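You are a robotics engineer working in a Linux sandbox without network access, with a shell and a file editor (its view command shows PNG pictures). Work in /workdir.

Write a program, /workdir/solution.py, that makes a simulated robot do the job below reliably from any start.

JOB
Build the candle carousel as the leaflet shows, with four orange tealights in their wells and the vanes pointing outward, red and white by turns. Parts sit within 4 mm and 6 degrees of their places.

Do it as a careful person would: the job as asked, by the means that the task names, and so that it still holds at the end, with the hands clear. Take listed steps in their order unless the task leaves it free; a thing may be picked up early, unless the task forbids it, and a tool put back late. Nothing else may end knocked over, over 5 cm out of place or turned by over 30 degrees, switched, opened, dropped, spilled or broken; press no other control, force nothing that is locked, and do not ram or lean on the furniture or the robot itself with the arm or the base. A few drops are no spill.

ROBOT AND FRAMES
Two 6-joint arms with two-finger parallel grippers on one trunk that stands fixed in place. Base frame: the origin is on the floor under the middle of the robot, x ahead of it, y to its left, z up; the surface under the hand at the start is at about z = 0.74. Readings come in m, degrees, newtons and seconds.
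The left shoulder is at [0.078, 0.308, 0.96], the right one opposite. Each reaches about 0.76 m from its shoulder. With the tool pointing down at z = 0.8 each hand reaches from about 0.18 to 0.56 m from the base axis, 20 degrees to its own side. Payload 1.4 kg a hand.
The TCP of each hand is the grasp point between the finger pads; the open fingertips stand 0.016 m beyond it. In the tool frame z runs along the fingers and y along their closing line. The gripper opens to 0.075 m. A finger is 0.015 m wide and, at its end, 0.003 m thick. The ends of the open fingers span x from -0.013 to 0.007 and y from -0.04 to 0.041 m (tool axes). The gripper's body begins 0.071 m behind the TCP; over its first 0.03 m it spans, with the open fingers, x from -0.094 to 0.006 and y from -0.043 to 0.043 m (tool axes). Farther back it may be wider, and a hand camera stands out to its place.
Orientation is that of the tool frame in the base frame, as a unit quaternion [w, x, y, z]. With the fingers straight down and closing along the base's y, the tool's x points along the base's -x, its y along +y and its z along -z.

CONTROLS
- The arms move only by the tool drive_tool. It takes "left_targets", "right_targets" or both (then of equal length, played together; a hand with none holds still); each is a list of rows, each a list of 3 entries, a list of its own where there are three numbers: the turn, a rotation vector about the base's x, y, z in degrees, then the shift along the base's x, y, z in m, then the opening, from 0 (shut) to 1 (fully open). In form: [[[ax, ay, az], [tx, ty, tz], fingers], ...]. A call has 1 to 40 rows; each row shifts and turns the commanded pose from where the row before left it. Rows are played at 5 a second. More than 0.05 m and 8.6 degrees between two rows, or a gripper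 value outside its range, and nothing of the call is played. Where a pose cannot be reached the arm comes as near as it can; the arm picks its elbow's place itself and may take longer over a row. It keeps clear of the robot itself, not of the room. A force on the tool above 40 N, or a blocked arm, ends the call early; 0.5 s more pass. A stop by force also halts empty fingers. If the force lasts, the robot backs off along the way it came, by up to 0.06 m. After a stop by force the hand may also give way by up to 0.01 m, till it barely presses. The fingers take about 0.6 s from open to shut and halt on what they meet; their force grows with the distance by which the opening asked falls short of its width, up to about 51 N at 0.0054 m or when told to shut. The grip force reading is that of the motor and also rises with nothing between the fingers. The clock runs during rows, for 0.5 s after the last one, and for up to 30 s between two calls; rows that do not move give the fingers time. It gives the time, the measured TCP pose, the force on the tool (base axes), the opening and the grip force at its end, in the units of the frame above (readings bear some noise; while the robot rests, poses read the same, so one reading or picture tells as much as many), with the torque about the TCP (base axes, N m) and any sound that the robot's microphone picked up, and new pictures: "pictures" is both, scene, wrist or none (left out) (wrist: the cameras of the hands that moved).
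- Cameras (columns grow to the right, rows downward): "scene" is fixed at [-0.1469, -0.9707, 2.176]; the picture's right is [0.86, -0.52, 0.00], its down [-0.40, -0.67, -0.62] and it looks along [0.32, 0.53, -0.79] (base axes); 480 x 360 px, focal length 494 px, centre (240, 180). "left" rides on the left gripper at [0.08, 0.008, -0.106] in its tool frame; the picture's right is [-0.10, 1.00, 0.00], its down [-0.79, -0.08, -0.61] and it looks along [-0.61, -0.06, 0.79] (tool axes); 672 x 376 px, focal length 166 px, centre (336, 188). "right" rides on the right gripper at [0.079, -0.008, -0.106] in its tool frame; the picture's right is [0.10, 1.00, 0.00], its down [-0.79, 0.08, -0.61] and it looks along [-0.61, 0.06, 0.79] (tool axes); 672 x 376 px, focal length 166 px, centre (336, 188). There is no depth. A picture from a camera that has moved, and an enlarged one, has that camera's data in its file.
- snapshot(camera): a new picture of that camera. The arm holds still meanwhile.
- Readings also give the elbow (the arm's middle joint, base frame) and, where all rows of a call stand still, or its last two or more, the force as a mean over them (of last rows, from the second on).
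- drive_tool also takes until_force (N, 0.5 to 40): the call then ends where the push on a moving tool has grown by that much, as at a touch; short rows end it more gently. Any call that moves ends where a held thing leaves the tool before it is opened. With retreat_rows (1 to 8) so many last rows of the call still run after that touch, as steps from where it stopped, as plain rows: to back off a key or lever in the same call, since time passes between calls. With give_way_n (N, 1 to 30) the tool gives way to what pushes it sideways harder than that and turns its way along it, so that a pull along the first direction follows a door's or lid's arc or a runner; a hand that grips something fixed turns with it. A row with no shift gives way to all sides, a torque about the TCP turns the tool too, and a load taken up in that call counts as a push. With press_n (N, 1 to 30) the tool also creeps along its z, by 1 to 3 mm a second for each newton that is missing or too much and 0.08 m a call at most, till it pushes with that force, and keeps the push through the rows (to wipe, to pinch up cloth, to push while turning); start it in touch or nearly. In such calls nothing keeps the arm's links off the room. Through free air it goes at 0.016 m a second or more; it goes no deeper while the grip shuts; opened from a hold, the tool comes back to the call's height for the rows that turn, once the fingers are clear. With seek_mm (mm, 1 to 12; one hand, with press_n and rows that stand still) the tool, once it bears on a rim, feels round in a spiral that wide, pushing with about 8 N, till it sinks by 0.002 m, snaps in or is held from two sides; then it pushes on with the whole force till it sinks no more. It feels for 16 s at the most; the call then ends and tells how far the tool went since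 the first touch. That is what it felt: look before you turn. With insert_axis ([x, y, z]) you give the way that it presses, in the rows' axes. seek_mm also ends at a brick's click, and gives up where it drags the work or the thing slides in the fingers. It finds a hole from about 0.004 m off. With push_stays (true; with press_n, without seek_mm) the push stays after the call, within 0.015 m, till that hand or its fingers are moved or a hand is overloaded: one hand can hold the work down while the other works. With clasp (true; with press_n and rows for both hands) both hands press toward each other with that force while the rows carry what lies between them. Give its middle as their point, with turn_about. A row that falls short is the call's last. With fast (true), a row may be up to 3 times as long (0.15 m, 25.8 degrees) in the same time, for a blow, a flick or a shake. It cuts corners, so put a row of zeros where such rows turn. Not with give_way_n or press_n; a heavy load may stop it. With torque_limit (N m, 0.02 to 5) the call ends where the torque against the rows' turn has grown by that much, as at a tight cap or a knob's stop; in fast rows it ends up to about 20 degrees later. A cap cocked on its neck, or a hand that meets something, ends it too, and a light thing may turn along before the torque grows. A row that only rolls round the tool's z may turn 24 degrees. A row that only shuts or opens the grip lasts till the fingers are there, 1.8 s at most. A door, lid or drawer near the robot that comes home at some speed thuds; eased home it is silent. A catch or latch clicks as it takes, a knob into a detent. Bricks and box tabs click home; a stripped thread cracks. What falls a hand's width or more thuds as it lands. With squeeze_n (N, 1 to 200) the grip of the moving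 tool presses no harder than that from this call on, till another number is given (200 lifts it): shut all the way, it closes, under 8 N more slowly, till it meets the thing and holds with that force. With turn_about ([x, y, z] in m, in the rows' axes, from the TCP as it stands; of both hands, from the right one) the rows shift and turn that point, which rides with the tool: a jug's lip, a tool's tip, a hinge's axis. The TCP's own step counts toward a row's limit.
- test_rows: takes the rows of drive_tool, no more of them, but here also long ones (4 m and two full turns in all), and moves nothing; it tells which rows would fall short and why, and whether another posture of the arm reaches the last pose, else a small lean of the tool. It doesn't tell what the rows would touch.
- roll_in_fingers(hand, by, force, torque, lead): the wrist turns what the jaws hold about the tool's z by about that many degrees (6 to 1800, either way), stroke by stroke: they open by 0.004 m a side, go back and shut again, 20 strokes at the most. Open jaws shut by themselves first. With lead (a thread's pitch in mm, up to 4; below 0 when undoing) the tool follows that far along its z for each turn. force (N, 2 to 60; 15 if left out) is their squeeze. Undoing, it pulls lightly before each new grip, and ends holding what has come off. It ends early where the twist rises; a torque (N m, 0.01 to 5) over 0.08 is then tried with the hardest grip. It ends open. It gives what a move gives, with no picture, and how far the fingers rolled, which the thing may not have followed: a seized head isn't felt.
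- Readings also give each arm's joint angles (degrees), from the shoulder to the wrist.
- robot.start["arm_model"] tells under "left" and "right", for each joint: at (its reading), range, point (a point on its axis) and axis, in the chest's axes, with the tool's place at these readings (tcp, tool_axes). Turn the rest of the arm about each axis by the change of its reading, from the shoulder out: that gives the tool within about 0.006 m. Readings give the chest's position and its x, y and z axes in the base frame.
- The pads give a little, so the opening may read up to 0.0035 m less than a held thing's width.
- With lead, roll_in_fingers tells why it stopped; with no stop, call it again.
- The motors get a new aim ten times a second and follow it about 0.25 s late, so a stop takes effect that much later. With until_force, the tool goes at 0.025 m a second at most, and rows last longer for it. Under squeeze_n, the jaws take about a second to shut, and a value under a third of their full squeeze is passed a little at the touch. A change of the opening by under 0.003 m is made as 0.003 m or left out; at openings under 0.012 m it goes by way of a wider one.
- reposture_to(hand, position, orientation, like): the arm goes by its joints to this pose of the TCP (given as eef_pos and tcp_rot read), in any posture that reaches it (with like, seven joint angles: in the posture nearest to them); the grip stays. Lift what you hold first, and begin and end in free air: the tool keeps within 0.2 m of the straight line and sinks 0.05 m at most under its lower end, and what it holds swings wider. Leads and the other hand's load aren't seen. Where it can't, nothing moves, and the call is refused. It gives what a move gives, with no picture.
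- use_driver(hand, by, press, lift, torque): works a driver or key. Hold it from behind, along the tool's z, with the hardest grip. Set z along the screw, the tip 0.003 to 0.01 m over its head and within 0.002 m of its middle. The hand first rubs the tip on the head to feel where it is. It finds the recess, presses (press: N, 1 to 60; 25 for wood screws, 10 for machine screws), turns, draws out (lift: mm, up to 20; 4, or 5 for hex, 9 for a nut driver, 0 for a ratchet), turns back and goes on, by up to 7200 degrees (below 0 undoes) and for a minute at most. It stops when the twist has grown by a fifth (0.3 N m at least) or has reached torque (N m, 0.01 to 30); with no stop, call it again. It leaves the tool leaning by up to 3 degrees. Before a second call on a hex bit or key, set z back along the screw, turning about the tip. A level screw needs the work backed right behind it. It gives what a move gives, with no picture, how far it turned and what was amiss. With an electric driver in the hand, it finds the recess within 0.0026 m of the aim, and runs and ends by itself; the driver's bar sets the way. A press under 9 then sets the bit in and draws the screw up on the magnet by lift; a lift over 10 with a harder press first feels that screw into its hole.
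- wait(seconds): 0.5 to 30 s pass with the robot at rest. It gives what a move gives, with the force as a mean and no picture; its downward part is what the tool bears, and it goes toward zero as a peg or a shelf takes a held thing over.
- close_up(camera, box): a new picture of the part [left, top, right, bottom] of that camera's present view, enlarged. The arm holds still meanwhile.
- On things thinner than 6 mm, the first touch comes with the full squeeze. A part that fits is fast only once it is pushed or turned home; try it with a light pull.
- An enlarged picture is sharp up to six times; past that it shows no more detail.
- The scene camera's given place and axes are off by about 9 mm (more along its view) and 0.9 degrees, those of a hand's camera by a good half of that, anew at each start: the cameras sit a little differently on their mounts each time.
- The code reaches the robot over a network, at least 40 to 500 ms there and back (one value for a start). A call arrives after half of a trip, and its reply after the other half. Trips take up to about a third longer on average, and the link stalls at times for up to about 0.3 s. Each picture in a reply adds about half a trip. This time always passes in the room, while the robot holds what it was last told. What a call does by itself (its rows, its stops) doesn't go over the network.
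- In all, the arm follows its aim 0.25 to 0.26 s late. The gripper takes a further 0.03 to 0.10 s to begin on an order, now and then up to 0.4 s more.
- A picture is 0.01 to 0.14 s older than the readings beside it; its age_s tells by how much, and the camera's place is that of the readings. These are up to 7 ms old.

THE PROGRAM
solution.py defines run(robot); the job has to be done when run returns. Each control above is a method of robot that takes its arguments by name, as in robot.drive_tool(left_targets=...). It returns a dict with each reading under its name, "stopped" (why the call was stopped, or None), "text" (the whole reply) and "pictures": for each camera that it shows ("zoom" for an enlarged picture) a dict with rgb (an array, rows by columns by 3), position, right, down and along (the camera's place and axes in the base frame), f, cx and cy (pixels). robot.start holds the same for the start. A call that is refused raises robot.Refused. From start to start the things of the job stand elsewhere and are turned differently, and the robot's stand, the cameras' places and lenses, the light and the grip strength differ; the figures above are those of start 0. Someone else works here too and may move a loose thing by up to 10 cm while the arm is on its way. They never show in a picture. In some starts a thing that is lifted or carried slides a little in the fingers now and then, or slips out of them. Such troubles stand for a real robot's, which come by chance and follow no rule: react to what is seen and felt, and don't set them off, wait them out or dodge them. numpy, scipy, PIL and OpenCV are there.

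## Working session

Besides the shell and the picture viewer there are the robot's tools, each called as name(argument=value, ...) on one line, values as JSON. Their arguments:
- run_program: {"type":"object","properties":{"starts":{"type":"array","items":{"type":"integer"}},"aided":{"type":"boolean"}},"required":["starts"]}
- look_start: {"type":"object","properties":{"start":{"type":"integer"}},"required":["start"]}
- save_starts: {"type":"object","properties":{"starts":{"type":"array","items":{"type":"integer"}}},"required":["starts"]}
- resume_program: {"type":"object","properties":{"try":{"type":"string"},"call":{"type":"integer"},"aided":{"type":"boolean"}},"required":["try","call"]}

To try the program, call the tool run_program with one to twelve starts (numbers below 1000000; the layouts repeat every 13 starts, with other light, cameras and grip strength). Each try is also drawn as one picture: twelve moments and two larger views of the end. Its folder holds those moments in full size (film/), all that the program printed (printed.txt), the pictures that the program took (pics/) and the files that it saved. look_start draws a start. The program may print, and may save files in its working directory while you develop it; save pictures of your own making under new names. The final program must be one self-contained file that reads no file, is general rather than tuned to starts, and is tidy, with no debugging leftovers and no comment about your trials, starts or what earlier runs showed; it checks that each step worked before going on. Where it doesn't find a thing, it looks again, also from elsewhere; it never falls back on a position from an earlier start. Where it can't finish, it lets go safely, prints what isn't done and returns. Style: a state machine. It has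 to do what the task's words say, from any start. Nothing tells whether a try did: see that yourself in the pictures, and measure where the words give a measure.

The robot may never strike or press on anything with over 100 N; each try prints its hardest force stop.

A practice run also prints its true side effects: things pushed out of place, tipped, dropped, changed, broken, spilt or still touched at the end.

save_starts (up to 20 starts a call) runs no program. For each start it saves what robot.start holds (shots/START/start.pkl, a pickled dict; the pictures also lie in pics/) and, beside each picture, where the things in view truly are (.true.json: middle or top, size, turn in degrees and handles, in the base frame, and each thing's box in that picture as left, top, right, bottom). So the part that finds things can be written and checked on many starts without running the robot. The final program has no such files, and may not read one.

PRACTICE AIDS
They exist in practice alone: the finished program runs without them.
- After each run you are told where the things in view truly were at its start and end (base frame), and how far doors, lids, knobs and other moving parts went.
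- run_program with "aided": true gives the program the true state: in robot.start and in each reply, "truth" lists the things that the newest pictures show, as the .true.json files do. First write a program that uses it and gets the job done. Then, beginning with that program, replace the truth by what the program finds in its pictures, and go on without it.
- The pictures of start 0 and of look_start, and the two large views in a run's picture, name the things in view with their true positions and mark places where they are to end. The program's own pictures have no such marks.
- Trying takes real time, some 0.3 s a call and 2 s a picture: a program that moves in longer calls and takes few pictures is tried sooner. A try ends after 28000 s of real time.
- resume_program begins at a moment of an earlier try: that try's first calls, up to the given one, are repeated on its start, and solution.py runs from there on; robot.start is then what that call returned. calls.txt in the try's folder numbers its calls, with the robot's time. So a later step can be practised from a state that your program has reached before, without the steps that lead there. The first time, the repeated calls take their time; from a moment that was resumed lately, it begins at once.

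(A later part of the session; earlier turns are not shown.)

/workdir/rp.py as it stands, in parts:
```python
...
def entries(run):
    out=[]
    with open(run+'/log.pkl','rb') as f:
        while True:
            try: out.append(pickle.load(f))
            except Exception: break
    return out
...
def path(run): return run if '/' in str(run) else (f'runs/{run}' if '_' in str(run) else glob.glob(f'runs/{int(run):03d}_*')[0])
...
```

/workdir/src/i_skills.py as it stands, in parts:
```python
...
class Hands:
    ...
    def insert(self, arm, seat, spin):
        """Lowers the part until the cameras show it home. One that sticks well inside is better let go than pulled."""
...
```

run_program(starts=[1,3,5,6,9,11,12], aided=true)

```text
start 1: the program ran to its end; ended at 1582 s after 1004 calls; force stops 0; side effects: none; picture: runs/026_start1/film.png
truly, at the start (base frame, m): carousel base middle [0.466, -0.062, 0.753], turned -63.0 degrees; spindle middle [0.555, 0.294, 0.826], turned -89.0 degrees; wooden tree middle [0.344, 0.145, 0.787], turned 173.0 degrees; vane hub middle [0.463, 0.114, 0.764], turned 57.0 degrees; finial middle [0.554, 0.225, 0.786], turned -89.0 degrees; orange tealight middle [0.313, 0.308, 0.752], turned 77.0 degrees; orange tealight middle [0.421, 0.266, 0.756], turned -72.0 degrees; orange tealight middle [0.486, 0.297, 0.756], turned 112.0 degrees; orange tealight middle [0.495, 0.202, 0.756], turned 75.0 degrees; red vane middle [0.312, -0.291, 0.751], turned 170.0 degrees; white vane middle [0.458, -0.282, 0.765], turned -89.0 degrees; red vane middle [0.46, -0.394, 0.765], turned -89.0 degrees; white vane middle [0.365, -0.436, 0.752], turned -117.0 degrees; red vane middle [0.542, -0.293, 0.756],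 turned 32.0 degrees; white vane middle [0.548, -0.402, 0.756], turned -37.0 degrees; spindle board middle [0.461, 0.215, 0.755], turned -89.0 degrees
truly, at the end (base frame, m): carousel base middle [0.466, -0.062, 0.753], turned -63.0 degrees; spindle middle [0.467, -0.061, 0.821], turned -124.0 degrees; wooden tree middle [0.466, -0.061, 0.804], turned 137.0 degrees; vane hub middle [0.467, -0.06, 0.894], turned 12.0 degrees; finial middle [0.468, -0.06, 0.924], turned -116.0 degrees; orange tealight middle [0.488, 0.006, 0.767], turned -47.0 degrees; orange tealight middle [0.533, -0.083, 0.767], turned -108.0 degrees; orange tealight middle [0.444, -0.129, 0.767], turned 53.0 degrees; orange tealight middle [0.399, -0.04, 0.767], turned 29.0 degrees; red vane middle [0.407, -0.072, 0.911], turned -168.0 degrees; white vane middle [0.427, -0.014, 0.91], turned 132.0 degrees; red vane middle [0.508, -0.106, 0.91], turned -49.0 degrees; white vane middle [0.448, -0.118, 0.912], turned -108.0 degrees; red vane middle [0.487, -0.002, 0.908], turned 72.0 degrees; white vane middle [0.528, -0.047, 0.909], turned 12.0 degrees; vane board middle [0.455, -0.34, 0.752], turned -89.0 degrees
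SETBACK 355 the tree cannot be lined up with its place
SETBACK 879 the white vane cannot be lined up with its place
The carousel is built.

start 3: the program ran to its end; ended at 2097 s after 1168 calls; force stops 0; side effects: none; picture: runs/026_start3/film.png
truly, at the start (base frame, m): carousel base middle [0.541, 0.082, 0.753], turned -92.0 degrees; spindle middle [0.607, 0.465, 0.826], turned -94.0 degrees; wooden tree middle [0.51, 0.297, 0.787], turned 170.0 degrees; vane hub middle [0.391, 0.317, 0.764], turned 51.0 degrees; finial middle [0.601, 0.396, 0.786], turned -94.0 degrees; orange tealight middle [0.437, 0.522, 0.753], turned -52.0 degrees; orange tealight middle [0.366, 0.454, 0.753], turned -93.0 degrees; orange tealight middle [0.498, 0.469, 0.756], turned -12.0 degrees; orange tealight middle [0.549, 0.405, 0.756], turned 50.0 degrees; red vane middle [0.378, -0.052, 0.756], turned -22.0 degrees; white vane middle [0.506, -0.086, 0.756], turned -8.0 degrees; red vane middle [0.509, -0.194, 0.765], turned -89.0 degrees; white vane middle [0.429, -0.195, 0.765], turned -89.0 degrees; red vane middle [0.587, -0.081, 0.765], turned -89.0 degrees; white vane middle [0.589, -0.193, 0.765], turned -89.0 degrees; spindle board middle [0.507, 0.394, 0.755], turned -94.0 degrees
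truly, at the end (base frame, m): carousel base middle [0.553, 0.097, 0.753], turned -102.0 degrees; spindle middle [0.553, 0.097, 0.821], turned -120.0 degrees; wooden tree middle [0.553, 0.097, 0.804], turned 146.0 degrees; vane hub middle [0.554, 0.098, 0.894], turned 70.0 degrees; finial middle [0.555, 0.099, 0.924], turned -125.0 degrees; orange tealight middle [0.591, 0.038, 0.767], turned -140.0 degrees; orange tealight middle [0.493, 0.059, 0.767], turned 172.0 degrees; orange tealight middle [0.612, 0.136, 0.767], turned -60.0 degrees; orange tealight middle [0.514, 0.156, 0.767], turned 10.0 degrees; red vane middle [0.615, 0.109, 0.908], turned 10.0 degrees; white vane middle [0.594, 0.052, 0.91], turned -50.0 degrees; red vane middle [0.533, 0.041, 0.912], turned -110.0 degrees; white vane middle [0.575, 0.156, 0.908], turned 70.0 degrees; red vane middle [0.515, 0.146, 0.91], turned 130.0 degrees; white vane middle [0.494, 0.088, 0.912], turned -170.0 degrees; spindle board middle [0.507, 0.393, 0.755], turned -94.0 degrees
SETBACK 152 the tealight is not where it was
SETBACK 805 the right arm was stopped: stopped in row 19 (right hand): the held thing left the tool; the commanded pose is now the measured one
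SETBACK 818 the red vane is not where it was
SETBACK 822 the hub is not made out
SETBACK 916 the hub is not where it was
SETBACK 1082 the right arm finds no place to look from
SETBACK 1088 the right arm finds no place to look from
SETBACK 1094 the right arm finds no place to look from
SETBACK 1100 the right arm finds no place to look from
SETBACK 1106 the right arm finds no place to look from
SETBACK 1112 the right arm finds no place to look from
SETBACK 1118 the right arm finds no place to look from
SETBACK 1124 the right arm finds no place to look from
SETBACK 1130 the right arm finds no place to look from
SETBACK 1136 the right arm finds no place to look from
SETBACK 1142 the right arm finds no place to look from
SETBACK 1148 the right arm finds no place to look from
SETBACK 1154 the right arm finds no place to look from
SETBACK 1160 the right arm finds no place to look from
SETBACK 1166 the right arm finds no place to look from
Not in place: tealight (the right arm finds no place to look from).

start 5: the program ran to its end; ended at 1748 s after 1134 calls; force stops 0; side effects: none; picture: runs/026_start5/film.png
truly, at the start (base frame, m): carousel base middle [0.479, 0.01, 0.753], turned -95.0 degrees; spindle middle [0.57, 0.41, 0.826], turned -81.0 degrees; wooden tree middle [0.601, 0.19, 0.778], turned 134.0 degrees; vane hub middle [0.498, 0.203, 0.763], turned 48.0 degrees; finial middle [0.579, 0.341, 0.786], turned -81.0 degrees; orange tealight middle [0.381, 0.403, 0.756], turned -117.0 degrees; orange tealight middle [0.346, 0.31, 0.753], turned -29.0 degrees; orange tealight middle [0.453, 0.377, 0.756], turned -45.0 degrees; orange tealight middle [0.471, 0.305, 0.756], turned 94.0 degrees; red vane middle [0.319, -0.152, 0.756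], turned 174.0 degrees; white vane middle [0.464, -0.187, 0.765], turned -90.0 degrees; red vane middle [0.464, -0.299, 0.765], turned -90.0 degrees; white vane middle [0.323, -0.312, 0.752], turned -147.0 degrees; red vane middle [0.544, -0.187, 0.765], turned -90.0 degrees; white vane middle [0.544, -0.299, 0.765], turned -90.0 degrees; spindle board middle [0.488, 0.318, 0.755], turned -81.0 degrees
truly, at the end (base frame, m): carousel base middle [0.479, 0.01, 0.753], turned -95.0 degrees; spindle middle [0.48, 0.01, 0.821], turned -137.0 degrees; wooden tree middle [0.479, 0.01, 0.804], turned 100.0 degrees; vane hub middle [0.48, 0.01, 0.894], turned -46.0 degrees; finial middle [0.481, 0.01, 0.924], turned -118.0 degrees; orange tealight middle [0.524, -0.043, 0.767], turned -168.0 degrees; orange tealight middle [0.433, 0.065, 0.767], turned -40.0 degrees; orange tealight middle [0.533, 0.056, 0.767], turned -79.0 degrees; orange tealight middle [0.425, -0.035, 0.767], turned 46.0 degrees; red vane middle [0.464, -0.049, 0.91], turned -106.0 degrees; white vane middle [0.497, 0.069, 0.91], turned 74.0 degrees; red vane middle [0.54, 0.025, 0.909], turned 14.0 degrees; white vane middle [0.523, -0.034, 0.909], turned -46.0 degrees; red vane middle [0.438, 0.054, 0.911], turned 134.0 degrees; white vane middle [0.421, -0.005, 0.911], turned -166.0 degrees; spindle board middle [0.487, 0.318, 0.755], turned -81.0 degrees
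SETBACK 120 the tealight cannot be lined up with its place
SETBACK 179 the tealight cannot be lined up with its place
SETBACK 216 the tealight does not go in
SETBACK 279 the tealight cannot be lined up with its place
SETBACK 287 the tealight had to be laid down
SETBACK 399 the tealight cannot be lined up with its place
The carousel is built.

start 6: the program ran to its end; ended at 1520 s after 1041 calls; force stops 0; side effects: none; picture: runs/026_start6/film.png
truly, at the start (base frame, m): carousel base middle [0.369, 0.014, 0.753], turned 104.0 degrees; spindle middle [0.508, 0.386, 0.826], turned -92.0 degrees; wooden tree middle [0.468, 0.224, 0.787], turned 156.0 degrees; vane hub middle [0.308, 0.226, 0.764], turned -26.0 degrees; finial middle [0.505, 0.316, 0.786], turned -92.0 degrees; orange tealight middle [0.401, 0.427, 0.755], turned -55.0 degrees; orange tealight middle [0.358, 0.342, 0.756], turned 86.0 degrees; orange tealight middle [0.468, 0.415, 0.756], turned 8.0 degrees; orange tealight middle [0.444, 0.342, 0.756], turned 122.0 degrees; red vane middle [0.322, -0.123, 0.753], turned -158.0 degrees; white vane middle [0.414, -0.187, 0.765], turned -90.0 degrees; red vane middle [0.414, -0.299, 0.765], turned -90.0 degrees; white vane middle [0.288, -0.313, 0.752], turned -164.0 degrees; red vane middle [0.539, -0.176, 0.757], turned 121.0 degrees; white vane middle [0.494, -0.299, 0.765], turned -90.0 degrees; vane board middle [0.41, -0.245, 0.752], turned -90.0 degrees
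truly, at the end (base frame, m): carousel base middle [0.369, 0.014, 0.753], turned 104.0 degrees; spindle middle [0.369, 0.013, 0.821], turned -146.0 degrees; wooden tree middle [0.369, 0.013, 0.804], turned 121.0 degrees; vane hub middle [0.369, 0.012, 0.894], turned -12.0 degrees; finial middle [0.37, 0.011, 0.924], turned -141.0 degrees; orange tealight middle [0.332, -0.046, 0.767], turned 178.0 degrees; orange tealight middle [0.428, -0.023, 0.767], turned 42.0 degrees; orange tealight middle [0.308, 0.051, 0.767], turned -56.0 degrees; orange tealight middle [0.404, 0.074, 0.767], turned 73.0 degrees; red vane middle [0.329, -0.034, 0.91], turned -132.0 degrees; white vane middle [0.389, -0.047, 0.908], turned -72.0 degrees; red vane middle [0.351, 0.07, 0.912], turned 108.0 degrees; white vane middle [0.31, 0.024, 0.912], turned 168.0 degrees; red vane middle [0.43, -0.001, 0.908], turned -12.0 degrees; white vane middle [0.411, 0.057, 0.91], turned 48.0 degrees; spindle board middle [0.411, 0.311, 0.755], turned -92.0 degrees
SETBACK 183 the tealight cannot be lined up with its place
SETBACK 242 the tealight cannot be lined up with its place
SETBACK 294 the tealight cannot be lined up with its place
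SETBACK 641 the white vane cannot be lined up with its place
The carousel is built.

start 9: the program ran to its end; ended at 1457 s after 931 calls; force stops 0; side effects: none; picture: runs/026_start9/film.png
truly, at the start (base frame, m): carousel base middle [0.394, -0.037, 0.753], turned 89.0 degrees; spindle middle [0.568, 0.34, 0.826], turned -101.0 degrees; wooden tree middle [0.562, 0.136, 0.778], turned 49.0 degrees; vane hub middle [0.469, 0.142, 0.76], turned -3.0 degrees; finial middle [0.553, 0.272, 0.786], turned -101.0 degrees; orange tealight middle [0.4, 0.374, 0.756], turned -1.0 degrees; orange tealight middle [0.34, 0.294, 0.756], turned -107.0 degrees; orange tealight middle [0.475, 0.379, 0.756], turned 77.0 degrees; orange tealight middle [0.461, 0.29, 0.756], turned 119.0 degrees; red vane middle [0.355, -0.183, 0.753], turned 134.0 degrees; white vane middle [0.468, -0.221, 0.765], turned -95.0 degrees; red vane middle [0.457, -0.333, 0.765], turned -95.0 degrees; white vane middle [0.313, -0.324, 0.752], turned 108.0 degrees; red vane middle [0.571, -0.163, 0.752], turned 118.0 degrees; white vane middle [0.537, -0.34, 0.765], turned -95.0 degrees; vane board middle [0.458, -0.278, 0.752], turned -95.0 degrees
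truly, at the end (base frame, m): carousel base middle [0.394, -0.038, 0.753], turned 89.0 degrees; spindle middle [0.394, -0.037, 0.821], turned -157.0 degrees; wooden tree middle [0.394, -0.037, 0.804], turned 22.0 degrees; vane hub middle [0.393, -0.037, 0.894], turned -10.0 degrees; finial middle [0.392, -0.036, 0.924], turned -151.0 degrees; orange tealight middle [0.343, -0.086, 0.767], turned -72.0 degrees; orange tealight middle [0.444, -0.088, 0.767], turned 149.0 degrees; orange tealight middle [0.345, 0.014, 0.767], turned 15.0 degrees; orange tealight middle [0.445, 0.012, 0.767], turned 80.0 degrees; red vane middle [0.354, -0.084, 0.91], turned -130.0 degrees; white vane middle [0.332, -0.026, 0.909], turned 170.0 degrees; red vane middle [0.371, 0.021, 0.909], turned 110.0 degrees; white vane middle [0.414, -0.094, 0.911], turned -70.0 degrees; red vane middle [0.453, -0.047, 0.911], turned -10.0 degrees; white vane middle [0.432, 0.011, 0.91], turned 50.0 degrees; spindle board middle [0.46, 0.283, 0.755], turned -101.0 degrees
SETBACK 172 the tealight does not go in
The carousel is built.

start 11: the program ran to its end; ended at 1254 s after 735 calls; force stops 0; side effects: none; picture: runs/026_start11/film.png
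truly, at the start (base frame, m): carousel base middle [0.511, 0.042, 0.753], turned -4.0 degrees; spindle middle [0.638, 0.372, 0.826], turned -87.0 degrees; wooden tree middle [0.644, 0.22, 0.787], turned -67.0 degrees; vane hub middle [0.531, 0.189, 0.764], turned -127.0 degrees; finial middle [0.641, 0.302, 0.786], turned -87.0 degrees; orange tealight middle [0.436, 0.378, 0.756], turned -26.0 degrees; orange tealight middle [0.443, 0.24, 0.756], turned -32.0 degrees; orange tealight middle [0.568, 0.393, 0.756], turned 149.0 degrees; orange tealight middle [0.547, 0.298, 0.756], turned 133.0 degrees; red vane middle [0.391, -0.117, 0.752], turned 77.0 degrees; white vane middle [0.514, -0.187, 0.765], turned -90.0 degrees; red vane middle [0.514, -0.299, 0.765], turned -90.0 degrees; white vane middle [0.413, -0.259, 0.762], turned -67.0 degrees; red vane middle [0.656, -0.173, 0.752], turned -32.0 degrees; white vane middle [0.594, -0.299, 0.765], turned -90.0 degrees; vane board middle [0.51, -0.245, 0.752], turned -90.0 degrees
truly, at the end (base frame, m): carousel base middle [0.511, 0.042, 0.753], turned -4.0 degrees; spindle middle [0.513, 0.043, 0.821], turned -116.0 degrees; wooden tree middle [0.512, 0.043, 0.804], turned -91.0 degrees; vane hub middle [0.515, 0.045, 0.894], turned -177.0 degrees; finial middle [0.641, 0.303, 0.786], turned -87.0 degrees; orange tealight middle [0.557, -0.011, 0.767], turned -74.0 degrees; orange tealight middle [0.564, 0.089, 0.767], turned -53.0 degrees; orange tealight middle [0.465, 0.097, 0.767], turned 120.0 degrees; orange tealight middle [0.458, -0.003, 0.767], turned 104.0 degrees; red vane middle [0.543, 0.1, 0.906], turned 63.0 degrees; white vane middle [0.514, -0.187, 0.765], turned -90.0 degrees; red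 vane middle [0.514, -0.299, 0.765], turned -90.0 degrees; white vane middle [0.577, 0.049, 0.906], turned 3.0 degrees; red vane middle [0.656, -0.173, 0.752], turned -32.0 degrees; white vane middle [0.594, -0.299, 0.765], turned -90.0 degrees; vane board middle [0.51, -0.245, 0.752], turned -90.0 degrees
SETBACK 245 the spindle is not where it was
SETBACK 552 the red vane cannot be lined up with its place
SETBACK 610 no way is found to turn the hub
SETBACK 620 no way is found to turn the hub
SETBACK 630 no way is found to turn the hub
SETBACK 637 no way is found to turn the hub
SETBACK 647 no way is found to turn the hub
SETBACK 656 no way is found to turn the hub
SETBACK 663 no way is found to turn the hub
SETBACK 672 no way is found to turn the hub
SETBACK 682 no way is found to turn the hub
SETBACK 689 no way is found to turn the hub
SETBACK 699 no way is found to turn the hub
SETBACK 708 no way is found to turn the hub
SETBACK 715 no way is found to turn the hub
SETBACK 724 no way is found to turn the hub
SETBACK 734 no way is found to turn the hub
Not in place: red vane, white vane, red vane, white vane, finial (no way is found to turn the hub).

start 12: the program ran to its end; ended at 1585 s after 899 calls; force stops 0; side effects: cr vanes is still touched; picture: runs/026_start12/film.png
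truly, at the start (base frame, m): carousel base middle [0.472, -0.098, 0.753], turned 95.0 degrees; spindle middle [0.613, 0.285, 0.826], turned -87.0 degrees; vane hub middle [0.428, 0.102, 0.764], turned -121.0 degrees; finial middle [0.615, 0.215, 0.786], turned -87.0 degrees; orange tealight middle [0.44, 0.259, 0.756], turned -21.0 degrees; orange tealight middle [0.405, 0.188, 0.756], turned 73.0 degrees; orange tealight middle [0.564, 0.291, 0.756], turned -154.0 degrees; orange tealight middle [0.508, 0.204, 0.756], turned 5.0 degrees; red vane middle [0.404, -0.243, 0.756], turned -96.0 degrees; white vane middle [0.514, -0.287, 0.765], turned -90.0 degrees; red vane middle [0.514, -0.399, 0.765], turned -90.0 degrees; white vane middle [0.448, -0.43, 0.754], turned -108.0 degrees; red vane middle [0.64, -0.246, 0.752], turned 76.0 degrees; white vane middle [0.594, -0.399, 0.765], turned -90.0 degrees; vane board middle [0.51, -0.345, 0.752], turned -90.0 degrees; spindle board middle [0.521, 0.203, 0.755], turned -87.0 degrees
truly, at the end (base frame, m): carousel base middle [0.473, 0.009, 0.753], turned 101.0 degrees; spindle middle [0.474, 0.01, 0.821], turned -151.0 degrees; wooden tree middle [0.474, 0.009, 0.804], turned 176.0 degrees; vane hub middle [0.476, 0.012, 0.894], turned -157.0 degrees; finial middle [0.619, 0.234, 0.786], turned -84.0 degrees; orange tealight middle [0.433, -0.011, 0.773], turned -65.0 degrees; orange tealight middle [0.51, 0.03, 0.773], turned 10.0 degrees; orange tealight middle [0.415, 0.048, 0.767], turned 173.0 degrees; orange tealight middle [0.513, 0.067, 0.767], turned -35.0 degrees; red vane middle [0.42, -0.011, 0.915], turned -157.0 degrees; white vane middle [0.428, 0.05, 0.909], turned 143.0 degrees; red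 vane middle [0.525, -0.025, 0.91], turned -38.0 degrees; white vane middle [0.533, 0.036, 0.907], turned 22.0 degrees; red vane middle [0.484, 0.074, 0.906], turned 83.0 degrees; white vane middle [0.357, 0.078, 0.819], turned -124.0 degrees; vane board middle [0.315, 0.171, 0.815], turned -123.0 degrees
SETBACK 193 the tealight cannot be lined up with its place
SETBACK 798 the place for the white vane is not where it was
SETBACK 807 the place for the white vane is not where it was
SETBACK 816 the place for the white vane is not where it was
SETBACK 825 the place for the white vane is not where it was
SETBACK 832 the white vane had to be laid down
SETBACK 836 the hub is not made out
SETBACK 843 the white vane is not where it was
SETBACK 847 the hub is not made out
SETBACK 851 the hub is not made out
SETBACK 894 the white vane is not found
SETBACK 898 the hub is not made out
Not in place: white vane, finial (the hub is not made out).
```

View /workdir/runs/026_start12/film.png

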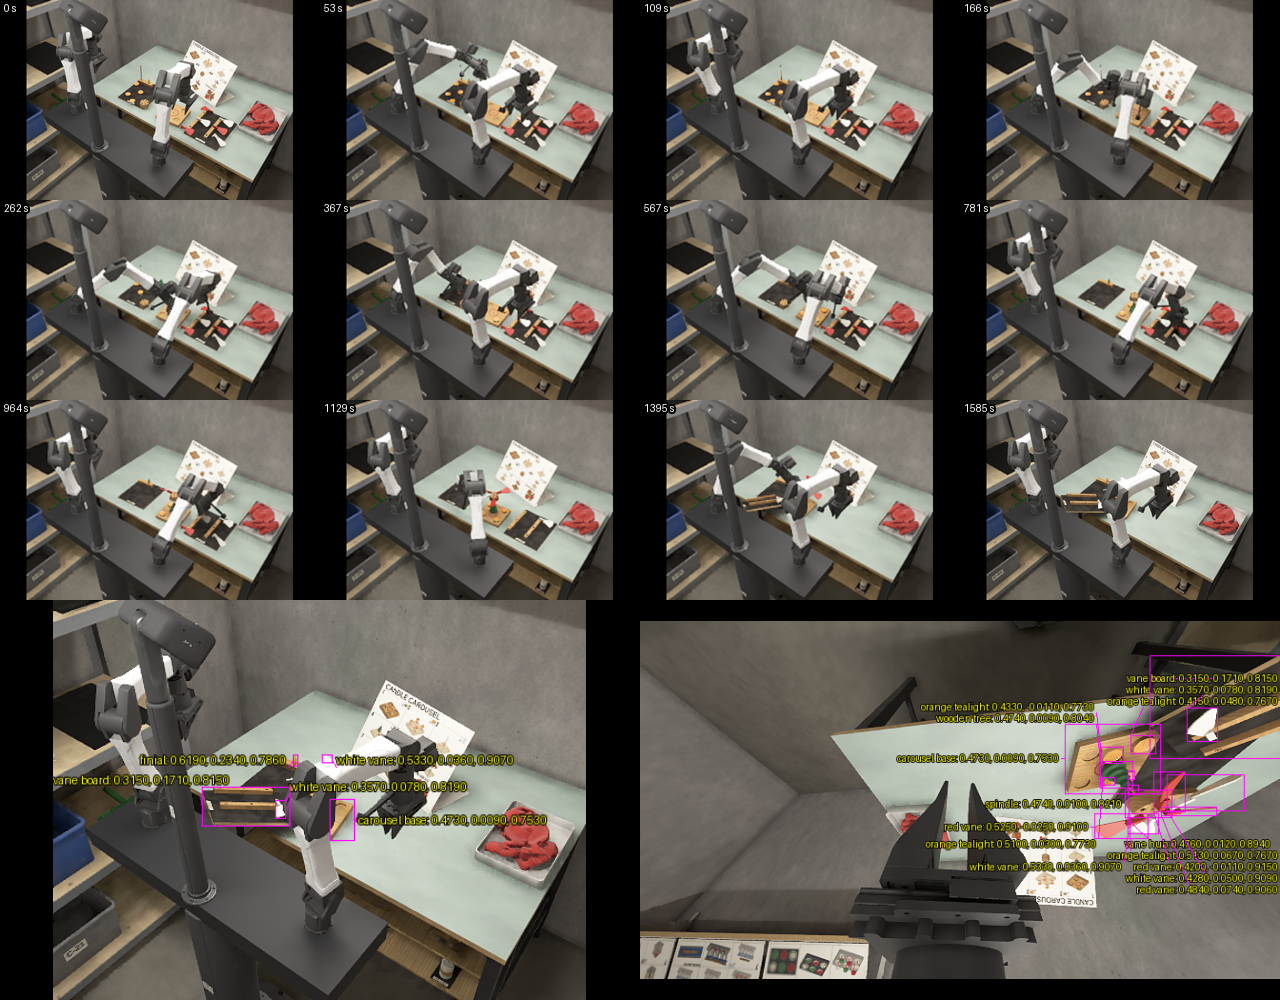

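```bash
cd /workdir && cat nt.sh; W=190 ./nt.sh 026_start12 740 836 "^$|move|nudge|steer" | head -90
```

```text
#!/bin/bash
# nt.sh run from to [exclude-regex]
awk -v a=$2 -v b=${3:-99999} '($1+0>=a && $1+0<=b) || (/^   / && p) {p=1; print; next} {p=0}' runs/$1/notes.txt | grep -v -E "^[0-9]+ (${4:-move|nudge})" | sed -E 's/ +/ /g; s/\[ /[/g; s/ \]/]/g; s/F None//; s/clock None//' | cut -c1-${W:-210}
742 measure right white vane ok sup 1.00 shown 0.38 sur 0.5 r 0.16 [-0.34 0.47 -0.73 0.49 -0.5 -0.12]
742 state CARRY white vane  real 1195 cpu 61
742 carry 0.0 fit
742 state FIT white vane  real 1195 cpu 61
744 measure right white vane ok sup 1.00 shown 0.38 sur 0.0 r 0.16 [0.07 0.05 -0.08 0.08 -0.09 -0.01]
745 measure right hub ok sup 0.95 shown 0.76 sur 3.1 r 0.14 [0.02 3.02 -0.02 0.32 -0.04 0.19]
745 measure right white vane ok sup 1.00 shown 0.38 sur 0.1 r 0.16 [-0.17 -0.1 0.05 0.04 -0.05 0.03]
747 measure left hub ok sup 0.96 shown 0.79 sur 1.4 r 0.21 [0.13 -1.91 -0.36 -0.23 0.02 0.]
747 measure left white vane NO sup 0.44 shown 1.21 sur -1.0 r 0.20 [0.06 0.06 0.15 0.09 -0.19 -0.17]
747 track white vane 0.98 0.96 [0.11 5.3 0.93 -0.16 1.05 -1.27]
748 measure right hub ok sup 0.96 shown 0.56 sur 4.4 r 0.14 [1.02 0.41 -1.23 -0.09 0.03 0.04]
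748 measure right white vane ok sup 1.00 shown 0.38 sur 2.1 r 0.16 [-0.88 -0.56 0.29 0.02 -0.08 0.01]
753 measure left hub ok sup 0.96 shown 0.61 sur 9.7 r 0.21 [1.17 -2.25 -2.02 0.05 -0.2 -0.09]
753 measure left white vane ok sup 0.98 shown 1.15 sur 3.3 r 0.20 [-1.22 0.79 0.61 -0.17 0.13 0.05]
754 measure right hub ok sup 1.00 shown 0.51 sur 5.9 r 0.14 [0.3 0.58 -0.88 -0.12 0.13 0.2]
754 measure right white vane ok sup 0.93 shown 0.38 sur 3.3 r 0.16 [-1.01 -0.68 0.45 -0.03 -0.04 0.02]
757 measure left hub ok sup 0.99 shown 0.62 sur 6.9 r 0.21 [1.13 -1.86 -1.7 0.1 -0.17 -0.05]
757 measure left white vane ok sup 0.96 shown 1.15 sur 3.5 r 0.20 [-0.88 0.79 0.52 -0.1 0.09 0.03]
758 measure right hub ok sup 0.97 shown 0.55 sur 3.1 r 0.14 [0.59 0.27 -0.86 -0.16 0.09 0.14]
758 measure right white vane ok sup 0.93 shown 0.38 sur 3.2 r 0.16 [-0.99 -0.66 0.45 0.02 -0.01 0.04]
761 measure left hub ok sup 0.99 shown 0.61 sur 7.8 r 0.21 [0.94 -1.82 -1.67 0.11 -0.14 -0.1]
761 measure left white vane ok sup 0.95 shown 1.15 sur 4.2 r 0.20 [-1.16 0.91 0.62 -0.09 0.07 0.03]
762 measure right hub ok sup 0.97 shown 0.54 sur 3.0 r 0.14 [0.53 0.26 -0.82 -0.12 0.11 0.15]
762 measure right white vane ok sup 0.93 shown 0.38 sur 3.4 r 0.16 [-1.03 -0.66 0.47 0.06 -0.02 0.04]
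765 measure left hub ok sup 0.97 shown 0.61 sur 7.4 r 0.21 [0.88 -1.72 -1.58 0.12 -0.13 -0.1]
765 measure left white vane ok sup 0.95 shown 0.88 sur 2.8 r 0.20 [-0.95 0.76 0.61 -0.05 0.04 0.02]
766 measure right hub ok sup 0.97 shown 0.55 sur 4.4 r 0.14 [0.71 0.17 -0.75 -0.13 0.07 0.09]
766 measure right white vane ok sup 0.93 shown 0.37 sur 3.6 r 0.16 [-1.03 -0.68 0.45 -0.01 -0.05 0.01]
766 enter right tip [-0.07 0.06 5.15] tilt [0.42 -1.2 0.05] sd [0.15 0.11 0.14 0.15 0.15 0.15] q [25.87 28.15 80.99 39.96 90.84 -4.18]  true[523. -66. 931.] d[3.4 -12.7 -1.4] yaw 30.0 tilt 3
769 pushed right tip [0.73 -0.13 -13.3] tilt [-0.5 0.27 -0.03] sd [0.37 0.27 0.49 0.16 0.17 0.16] q [25.87 30.56 81.05 39.23 90.88 -4.5] F [-3.3, -2.3, 1.4] true[523. -65. 912.] d[4.53 -13.4
771 measure left hub ok sup 0.96 shown 0.54 sur 4.3 r 0.21 [1.34 -1.27 -1.46 0.03 -0.24 0.2]
771 measure left white vane ok sup 0.93 shown 0.93 sur 3.5 r 0.21 [-0.48 0.63 0.12 -0.08 -0.05 0.07]
772 measure right hub ok sup 0.98 shown 0.46 sur 5.5 r 0.12 [0.69 0.76 -0.33 -0.54 0.53 0.14]
772 measure right white vane ok sup 1.00 shown 0.20 sur 2.3 r 0.16 [-0.03 0. 0.13 -0.05 0.05 -0.18]
772 pushed right tip [0.14 -0.6 -12.53] tilt [-0.21 0.14 -0.01] sd [0.19 0.15 0.19 0.24 0.27 0.32] q [25.86 30.48 81.02 39.32 90.86 -4.51]  true[524. -65. 912.] d[3.51 -13.54 -1.44] yaw 31.0
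774 state CHECK white vane clock 1225.5 real 1243 cpu 63
775 measure left hub ok sup 0.95 shown 0.56 sur 4.4 r 0.21 [0.91 -1.3 -1.04 0.02 0.02 -0.1]
775 measure left white vane ok sup 0.98 shown 1.07 sur 1.5 r 0.21 [-0.23 1.33 0.35 -1.43 1.41 1.29]
776 measure right hub ok sup 1.00 shown 0.53 sur 6.7 r 0.16 [0.97 1.04 -1.37 -0.33 0.43 0.04]
776 measure right white vane ok sup 0.96 shown 0.77 sur 4.2 r 0.20 [0.29 -0.65 -0.46 -0.33 0.78 -1.51]
776 seated white vane [0.68 2.79] [0.23 0.46 0.61 -1.81 2.08 -0.43] true[524. -65. 910.] d[4.18 -13.09 -1.74] yaw 31.0 tilt 4
776 state CHOOSE white vane  real 1245 cpu 63
776 state LOCATE white vane  real 1245 cpu 63
779 inspect white vane 0 0.91
779 measure right white vane ok sup 1.00 shown 0.80 sur 0.0 r 0.19 [-0. 0. -0.02 -0.06 0.12 -0.03]
781 measure right white vane ok sup 1.00 shown 1.10 sur 4.4 r 0.19 [-0.33 -2.35 0.95 0.29 0.52 0.18]
781 inspect white vane 0.85 0.87
781 settle -1.5
781 things 
 white vane [588. -413.82 765.41] z[-0.01 -0.03 1.] yaw -91 true[594. -399. 765.] d[-6. -14.82 0.41] yaw -90.0 tilt 2
781 state PLAN white vane  real 1257 cpu 66
781 plan white vane 2 7.37 0
781 state PICK white vane  real 1259 cpu 68
784 measure right white vane ok sup 1.00 shown 1.03 sur 1.6 r 0.15 [0.07 0.07 -0.43 0.22 0.33 0.21]
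786 measure right white vane ok sup 1.00 shown 1.04 sur 5.3 r 0.14 [-0.32 -1.19 0.06 0.17 0.3 -0.08]
789 grasp right white vane err(tool) [-0.05 0.9 0.23 -0.18 -0.02 -0.05] q [-13.44 57.48 66.41 45.92 65.55 -102.19] G [18.75 -3. 17.43] [-0.34 0.24 -0.91]
790 width 9.6 11.0
792 measure right white vane ok sup 0.99 shown 0.73 sur 1.2 r 0.12 [1. 0.37 0.19 -0.81 -11.04 0.06]
792 state CARRY white vane  real 1279 cpu 69
792 carry 0.36 fit
792 state FIT white vane  real 1279 cpu 69
794 measure right white vane NO sup 0.61 shown 0.61 sur -1.0 r 0.12 [-0.67 1.23 1.51 -0.48 -0.05 -0.08]
794 track white vane 1.15 1.0 [1.35 -1.72 -2.89 -10.63 -5.94 -1.08]
795 measure right hub NO sup 0.22 shown 0.41 sur -1.0 r 0.21 [-1.9 -0.49 -1.93 -0.18 0.46 0.]
795 track hub 0.56 0.56 [-3.65 -1.27 -2.25 -0.58 1.3 -0.28]
795 measure right white vane ok sup 1.00 shown 0.80 sur 0.1 r 0.12 [-0.02 -0.04 0.03 -0.04 0.02 -0.02]
797 measure left hub NO sup 0.06 shown 0.67 sur -1.0 r 0.20 [-0.89 -0.86 1.29 -0.15 0.04 -0.1]
797 track hub 0.12 0.14 [-1.22 -2.52 5.5 0.71 2.72 2.45]
797 measure left white vane NO sup 0.68 shown 0.95 sur -1.0 r 0.24 [-3.32 1.03 -1.81 -0.58 0.54 0.07]
797 track white vane 0.81 0.76 [-3.71 2.04 -1.65 -0.85 0.56 0.13]
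798 measure right hub NO sup 0.50 shown 0.37 sur -1.0 r 0.21 [0.01 0.26 -0.26 0.03 -0.03 -0.]
798 track hub 0.61 0.61 [-0.47 0.55 -0.49 0.11 0.71 -1.58]
798 measure right white vane ok sup 0.99 shown 0.80 sur 2.6 r 0.12 [0.06 -0.18 0.14 -0.2 0.15 -0.23]
798 setback the place for the white vane is not where it was
798 state RECOVER white vane  real 1316 cpu 72
800 state CARRY white vane clock 1285.8 real 1323 cpu 72
800 carry 0.84 fit
800 state FIT white vane clock 1285.8 real 1323 cpu 72
803 measure right white vane ok sup 0.81 shown 0.80 sur 5.6 r 0.12 [-0.07 -0.7 -0.35 -1.43 0.46 -0.16]
804 measure right hub NO sup 0.39 shown 0.35 sur -1.0 r 0.21 [-0.62 -0.22 -0.94 -0.1 0.16 -0.01]
804 track hub 0.48 0.48 [-1.92 5.17 -0.02 -4.51 -2.66 4.84]
804 measure right white vane ok sup 1.00 shown 0.80 sur 3.0 r 0.12 [0.05 -0.06 -0.11 -0.38 0.15 -0.21]
806 measure left hub NO sup 0.11 shown 0.77 sur -1.0 r 0.19 [0.75 -0.76 1.75 -0.17 -0.25 -0.01]
806 track hub 0.1 0.12 [1.04 -0.85 0.86 0.68 0.19 1.09]
806 measure left white vane ok sup 0.81 shown 0.98 sur 6.5 r 0.22 [-1.72 -0.01 -0.4 -0.78 0.16 -0.02]
807 measure right hub NO sup 0.56 shown 0.36 sur -1.0 r 0.21 [-0.92 -0.47 -1.58 -0.12 0.24 -0.03]
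807 track hub 0.55 0.55 [-1.01 -0.81 -1.42 -0.29 -0.2 0.72]
807 measure right white vane ok sup 0.86 shown 0.80 sur 14.2 r 0.12 [0.1 0.01 -0.18 -0.69 0.03 -0.17]
807 setback the place for the white vane is not where it was
807 state RECOVER white vane  real 1362 cpu 74
```

```bash
cd /workdir && cat > tmp/tr.py <<'EOF'
import sys; sys.path.insert(0,'/workdir')
from rp import *
run,name=sys.argv[1],sys.argv[2]
E=entries(path(run)); last=None
for i,e in enumerate(E):
    r=e['reply'] if isinstance(e,dict) and 'reply' in e else (e[-1] if isinstance(e,(tuple,list)) else e)
    if not isinstance(r,dict): continue
    for t in r.get('truth') or []:
        if t.get('name')==name:
            p=np.array(t.get('middle') or t.get('top')); a=t.get('turn_deg',t.get('turn'))
            if last is None or np.abs(p-last).max()>0.0015: print(i,p,a); last=p
EOF
sed -n 1,40p rp.py; sed -n 1,200p exp/devtail.py
```

```text
"""Offline replay: rp.replay(run, upto, hook) runs the try's own solution.py on its log."""
from dev import *
import io,os
class Done(BaseException): pass
def entries(run):
    out=[]
    with open(run+'/log.pkl','rb') as f:
        while True:
            try: out.append(pickle.load(f))
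            except Exception: break
    return out
def dec(rep):
    rep=dict(rep); rep['pictures']={c:{**p,'rgb':cv2.imdecode(p['rgb'],1)[...,::-1].copy()} for c,p in rep['pictures'].items()}; return rep
class Refused(Exception): pass
class Player:
    Refused=Refused
    def __init__(s,L,n,upto): s.L={e[0]:e for e in L}; s.n=n; s.upto=upto; s.truth={}; s.last={}; s.start=dec(L[0][3])
    def __getattr__(s,name):
        if name.startswith('_'): raise AttributeError(name)
        def call(**k):
            s.n+=1
            if s.n>s.upto or s.n>max(s.L): raise Done()
            if s.n not in s.L: raise Refused('replayed')
            e=s.L[s.n]
            if e[1]!=name: print('DESYNC',s.n,e[1],name); raise Done()
            rep=dec(e[3]); s.last=rep
            if rep.get('truth'): s.truth=rep['truth']
            return rep
        return call
def path(run): return run if '/' in str(run) else (f'runs/{run}' if '_' in str(run) else glob.glob(f'runs/{int(run):03d}_*')[0])
def module(run,own=True):
    import types
    m=types.ModuleType('sol'); sys.modules['sol']=m
    exec(compile(open(path(run)+'/solution.py' if own else 'solution.py').read(),'solution.py','exec'),m.__dict__); return m
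def checkpoints(run): return sorted(int(os.path.basename(f)[3:-4]) for f in glob.glob(path(run)+'/cp_*.pkl'))
def replay(run,first,upto,hook=None,own=True,quiet=True,m=None):
    m=m or module(run,own); n=max(c for c in checkpoints(run) if c<first or c==min(checkpoints(run)))
    m.Dev.robot=Player(entries(path(run)),n,upto); m.Dev.out=io.StringIO() if quiet else sys.stdout
    job,state=m.restore(f'{path(run)}/cp_{n}.pkl'); m.Dev.job=job; m.Dev.robot.start=m.Dev.first
    m.Dev.hook=lambda tag,*a: hook and hook(m,m.Dev.robot.n,tag,*a)


# ================================================================ development harness
import pickle as _pk, time as _tm, os as _os, traceback as _tb, json as _js
np.set_printoptions(precision=2, suppress=True, linewidth=220)
class Dev:
    robot = None; out = None; before = None; hook = None; t0 = _tm.time(); job = None
class Logged:
    def __init__(s, r, n=0):
        s.r = r; s.Refused = r.Refused; s.n = n; s.truth = {}
        s.f = open('log.pkl', 'wb'); s.start = s.dump('start', {}, r.start)
    def dump(s, name, k, rep):
        rep = dict(rep); pics = rep.get('pictures', {})
        rep['pictures'] = {c: {**p, 'rgb': cv2.imencode('.jpg', p['rgb'][..., ::-1], [1, 97, cv2.IMWRITE_JPEG_SAMPLING_FACTOR, cv2.IMWRITE_JPEG_SAMPLING_FACTOR_444])[1]} for c, p in pics.items()}
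        _pk.dump((s.n, name, k, rep, ''), s.f); s.f.flush()
        rep = dict(rep); rep['pictures'] = {c: {**p, 'rgb': cv2.imdecode(p['rgb'], 1)[..., ::-1].copy()} for c, p in rep['pictures'].items()}
        s.last = rep
        if rep.get('truth'): s.truth = rep['truth']
        return rep
    def __getattr__(s, name):
        def call(**k):
            s.n += 1
            return s.dump(name, k, getattr(s.r, name)(**k))
        return call
_U = np.repeat([MM, RAD], 3)
def _name(n):
    return n.kind.name if isinstance(n, Thing) else n.side if isinstance(n, Arm) else str(n)
def _truth(t):
    tr = Dev.robot.truth
    tr = tr.get('things', []) if isinstance(tr, dict) else tr
    key = t.kind.name.split()[-1] if t.kind in (TEALIGHT, TREE, HUB, BASE) else t.kind.name
    c = [x for x in tr if x['name'].endswith(key)]
    if not c: return ''
    x = min(c, key=lambda x: np.linalg.norm(np.array(x['centre']) - t.middle))
    return f" true{(np.array(x['centre']) * 1e3)} d{(t.middle - x['centre']) * 1e3} yaw {x.get('yaw')} tilt {x.get('tilt')}"
def _ids():
    g = globals(); ids = {}
    for k, v in g.items():
        if isinstance(v, Kind):
            ids[id(v)] = ('kind', k); ids.setdefault(id(v.shape), ('shape', k))
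    return ids
class _Dump(_pk.Pickler):
    def persistent_id(s, o):
        if o is Dev.robot: return ('robot', 0)
        if isinstance(o, View): return ('none', 0)
        if isinstance(o, type) and globals().get(o.__name__) is o and o.__module__ == Job.__module__: return ('kind', o.__name__)
        return s.ids.get(id(o))
class _Load(_pk.Unpickler):
    def persistent_load(s, p):
        return Dev.robot if p[0] == 'robot' else None if p[0] == 'none' else globals()[p[1]] if p[0] == 'kind' else globals()[p[1]].shape
def checkpoint(job, state):
    with open(f'cp_{Dev.robot.n}.pkl', 'wb') as f:
        d = _Dump(f); d.ids = _ids(); d.dump((job, state.__name__, RANDOM.bit_generator.state, Dev.first))
def restore(path):
    job, state, rs, first = _Load(open(path, 'rb')).load()
    RANDOM.bit_generator.state = rs; Dev.first = first
    return job, state
def note(tag, *a):
    if Dev.hook: Dev.hook(tag, *a)
    if tag == 'before nudge': Dev.motors = a[0].motors; return
    if tag == 'before': Dev.before = a[0].T; return
    if tag == 'measure':
        side, node, good, fit = a
        a = (side, _name(node), 'ok' if good else 'NO', f'sup {fit.support:.2f} shown {fit.shown:.2f} sur {getattr(fit, "surprise", -1):.1f} r {fit.range:.2f}', gap(Dev.before, fit.T) / _U)
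    elif tag == 'state':
        if not Dev.hook: checkpoint(*a)
        a = (a[1].__name__.upper(), _name(a[0].part), f'clock {Dev.robot.last.get("clock")} real {_tm.time() - Dev.t0:.0f} cpu {_tm.process_time():.0f}')
    elif tag == 'things':
        ts = a[1:] or [t for t in a[0].things if t.known]
        a = ['\n   ' + f'{t.kind.name} {t.middle * 1e3} z{t.T[:3, 2]} yaw {math.atan2(t.T[1, 0], t.T[0, 0]) / RAD:.0f}' + _truth(t) for t in ts]
    elif tag == 'grasp':
        arm, part, grip = a
        a = (arm.side, part.kind.name, 'err(tool)', np.kron(np.eye(2), arm.T[:3, :3].T) @ gap(arm.T, part.T @ grip.G) / _U, 'q', arm.q / RAD, 'G', grip.G[:3, 3] / MM, grip.G[:3, 2])
    elif tag in ('enter', 'pushed'):
        arm, part, seat = a
        H = carry(apply(part.T, seat.tip) - part.T[:3, 3]) @ part.against(seat.host)
        a = (arm.side, 'tip', (apply(part.T, seat.tip) - seat.mouth) / MM, 'tilt', swing(seat.T[:3, 2], part.T[:3, 2]) / RAD, 'sd', np.sqrt(np.diag(H @ arm.belief.P @ H.T)) / _U, 'q', arm.q / RAD, 'F', Dev.robot.last.get(arm.side + '_wrist_force'), _truth(part))
    elif tag == 'seated':
        part, seat, e = a
        a = (part.kind.name, np.array(e), gap(seat.T, part.kind.nearest(part.T, seat.T)) / _U, _truth(part))
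    elif tag == 'setback':
        print('SETBACK', Dev.robot.n, a[0])
    print(Dev.robot.n, tag, *a, file=Dev.out, flush=True)
RESUME = None
def run(robot):
    Dev.out = open('notes.txt', 'w')
    Dev.robot = Logged(robot, RESUME[1] if RESUME else 0)
    try:
        if RESUME:
            job, state = restore(f'/workdir/runs/{RESUME[0]}/cp_{RESUME[1]}.pkl')
            Dev.robot.start = Dev.first
            state = RESUME[2] or state
        else:
            Dev.first = {**Dev.robot.start, 'pictures': {k: {**p, 'rgb': p['rgb'][..., :0]} for k, p in Dev.robot.start['pictures'].items()}}
            job, state = Job(Dev.robot), 'get_bearings'
        job.run(getattr(job, state))
    except Exception:
        print(_tb.format_exc()[-900:])
_restore = restore
def restore(path):
    job, state = _restore(path)
    for old, new in zip(sum(job.steps, []), sum(seats_of(job.scene), [])):
        part = old.part; old.__dict__.update(new.__dict__); old.part = part
    if not isinstance(job.shunned, dict):
        job.hub = job.scene.of_kind(HUB)[0]; job.uncalibrated = []; job.shunned = {t: [] for t in job.scene.things}; job.last_seen = {}
        job.in_a_row = job.with_this_grip = job.turns = job.reviews = 0; job.trouble = None
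    return job, state
_restore2 = restore
def restore(path):
    job, state = _restore2(path)
    a, b = job.scene.arms
    if not hasattr(a, 'partner'):
        a.partner, b.partner = b, a
        for arm in (a, b): arm.aims_at(arm.aim, 6)
    return job, state
```

```bash
cd /workdir && cat > tmp/tr.py <<'EOF'
import sys; sys.path.insert(0,'/workdir')
from rp import *
run,name=sys.argv[1],sys.argv[2]
E=entries(path(run)); last=None; lastn=0
for e in E:
    tr=e[3].get('truth') or []
    tr=tr.get('things',[]) if isinstance(tr,dict) else tr
    for t in tr:
        if t['name']==name:
            p=np.array(t['centre'])
            if last is None or np.abs(p-last).max()>0.0015: print(lastn,'->',e[0],p,t.get('yaw'),t.get('tilt')); last=p
            lastn=e[0]
EOF
./py tmp/tr.py 026_start3 "carousel base"; ./py tmp/tr.py 026_start12 "vane board"; grep -n SETBACK runs/026_start3/printed.txt | head -5; W=170 ./nt.sh 026_start3 780 822 "nudge|steer|measure" | head -60
```

```text
0 -> 0 [0.541 0.082 0.753] -92.0 0
804 -> 805 [0.553 0.097 0.753] -102.0 0
0 -> 0 [ 0.51  -0.345  0.752] -90.0 0
790 -> 791 [ 0.503 -0.344  0.767] -90.0 7
792 -> 793 [ 0.407 -0.141  0.887] -95.0 25
799 -> 800 [ 0.407 -0.146  0.885] -95.0 26
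801 -> 802 [ 0.395 -0.139  0.89 ] -92.0 15
808 -> 809 [ 0.397 -0.145  0.887] -92.0 17
810 -> 811 [ 0.396 -0.14   0.889] -91.0 18
817 -> 818 [ 0.398 -0.145  0.887] -92.0 20
819 -> 820 [ 0.395 -0.141  0.889] -92.0 20
826 -> 827 [ 0.396 -0.146  0.887] -92.0 21
828 -> 829 [0.304 0.151 0.823] -127.0 20
829 -> 830 [0.315 0.17  0.82 ] -125.0 20
830 -> 831 [0.314 0.171 0.816] -123.0 19
841 -> 842 [0.314 0.175 0.817] -120.0 25
849 -> 850 [0.315 0.171 0.815] -123.0 19
1:SETBACK 152 the tealight is not where it was
2:SETBACK 805 the right arm was stopped: stopped in row 19 (right hand): the held thing left the tool; the commanded pose is now the measured one
3:SETBACK 818 the red vane is not where it was
4:SETBACK 822 the hub is not made out
5:SETBACK 916 the hub is not where it was
780 rotor -8 2.24 4
780 fork left 36 36
782 move left [0.67 5.19 6.75 -16.42 -14.53 -80.62] [-0.04 0.16 0.34 -0.22 0.01 -0.18]
784 move left [1.33 2.37 -1.16 -2.19 0.56 1.5] [0.11 0.02 -0.39 0.05 0.17 0.25]
786 move left [0.54 1.91 -0.51 -1.46 0.29 0.46] [-0.02 0.2 -0.49 0.33 0.01 0.01]
788 move left [3.62 -4.62 8.67 -10.22 25.37 31.36] [-0.05 -0.23 0.39 0.3 -0.06 -0.17]
789 move left [-0.04 -6.05 3.53 2.56 -0.02 -0.03] [0.01 -0.32 0.19 -0.15 -0.09 -0.04]
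790 move left [-4.22 -7.84 -2.66 10.09 -13.26 -68.14] [-0.1 -0.03 0.09 0.02 -0.13 0.14]
791 rotor -8 2.39 4
791 state PICK white vane  real 1320 cpu 68
792 move left [-35.17 -34.2 29.3 34.34 13.87 63.75] [0.2 -0.05 -0.05 -0.1 -0.05 0.34]
794 move right [27.16 57.24 -24.08 -43.31 -18.72 -77.51] [-0.05 0.06 0.17 -0.4 -0.05 0.09]
796 move right [0.9 3.28 -1.82 -1.28 0.15 0.69] [-0.08 0.11 -0.35 -0.49 0.25 0.08]
798 move right [0.73 2.14 -0.93 -0.56 -0.15 0.47] [-0.11 -0.22 0.36 -0.51 -0.11 0.06]
801 grasp right white vane err(tool) [-0.53 0.3 -0.06 -0.22 0.33 -0.14] q [12.78 53.15 74.84 32.15 70.84 -77.32] G [18.75 -3. 17.43] [-0.34 0.24 -0.91]
802 width 8.8 11.0
803 move right [-0.01 -3.14 -2.6 5.77 -0.01 -0.01] [0.03 1.2 0.22 1.35 -0.09 0.18]
804 state CARRY white vane  real 1341 cpu 69
804 carry 6.22 hand over
805 setback the right arm was stopped: stopped in row 19 (right hand): the held thing left the tool; the commanded pose is now the measured one
805 state RECOVER white vane clock 1327.5 real 1349 cpu 69
809 move right [11.5 5.91 -18.89 -7.77 8.76 92.25] [-0.08 0.41 -0.99 0.58 -0.15 -0.82]
810 rotor 4 0.57 4
810 track hub 0.66 0.6 [13.59 14.04 -0.48 -8.05 -4.8 -19.58]
810 state CHOOSE white vane  real 1357 cpu 71
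811 move right [-22.98 -18.89 19.92 35.22 -11.24 -12.93] [0.16 0.05 -0.41 0.21 0.29 -0.3]
812 find racked white vane 0.0
812 find racked white vane 0.0
812 find racked white vane 0.35
812 find racked white vane 0.0
812 find racked white vane 0.0
812 find white vane 0.72 [0.53 -0.21 0.76]
812 find white vane 0.51 [0.7 0.26 0.77]
812 find white vane 0.53 [0.31 -0.02 0.76]
812 find white vane 0.69 [0.53 -0.22 0.76]
813 move right [9.81 30.52 -19.88 6.06 18.46 -32.84] [0.17 0.46 -0.87 0.17 0.12 -0.1]
814 find racked white vane 0.0
814 find racked white vane 0.0
814 find racked white vane 0.3
814 find racked white vane 0.0
814 find racked white vane 0.0
814 find white vane 0.66 [0.52 -0.21 0.76]
815 move right [7.86 -33.77 14.95 -10.45 8.94 -111.27] [0.01 -0.51 0.5 -0.34 0.02 -0.32]
816 find racked white vane 0.01
816 find racked white vane 0.0
816 find racked white vane 0.32
816 find racked white vane 0.0
816 find racked white vane 0.0
816 find white vane 0.92 [0.54 -0.22 0.75]
816 state LOCATE red vane  real 1377 cpu 77
817 move right [-3.59 38.56 -19.48 -35.43 -8.01 24.39] [0.05 0.33 0.04 -0.32 0.1 -0.33]
818 inspect red vane 0 0.33
818 setback the red vane is not where it was
818 state RECOVER red vane  real 1382 cpu 78
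821 move left [39.23 48.95 -51.95 -8.18 -9.26 -48.29] [0.05 -0.49 0.9 -0.94 0.15 0.08]
822 rotor 8 0.54 4
822 track hub 0.46 0.41 [1.08 -1.26 0.73 -0.18 0.21 2.44]
822 setback the hub is not made out
822 state RECOVER red vane  real 1389 cpu 79
```

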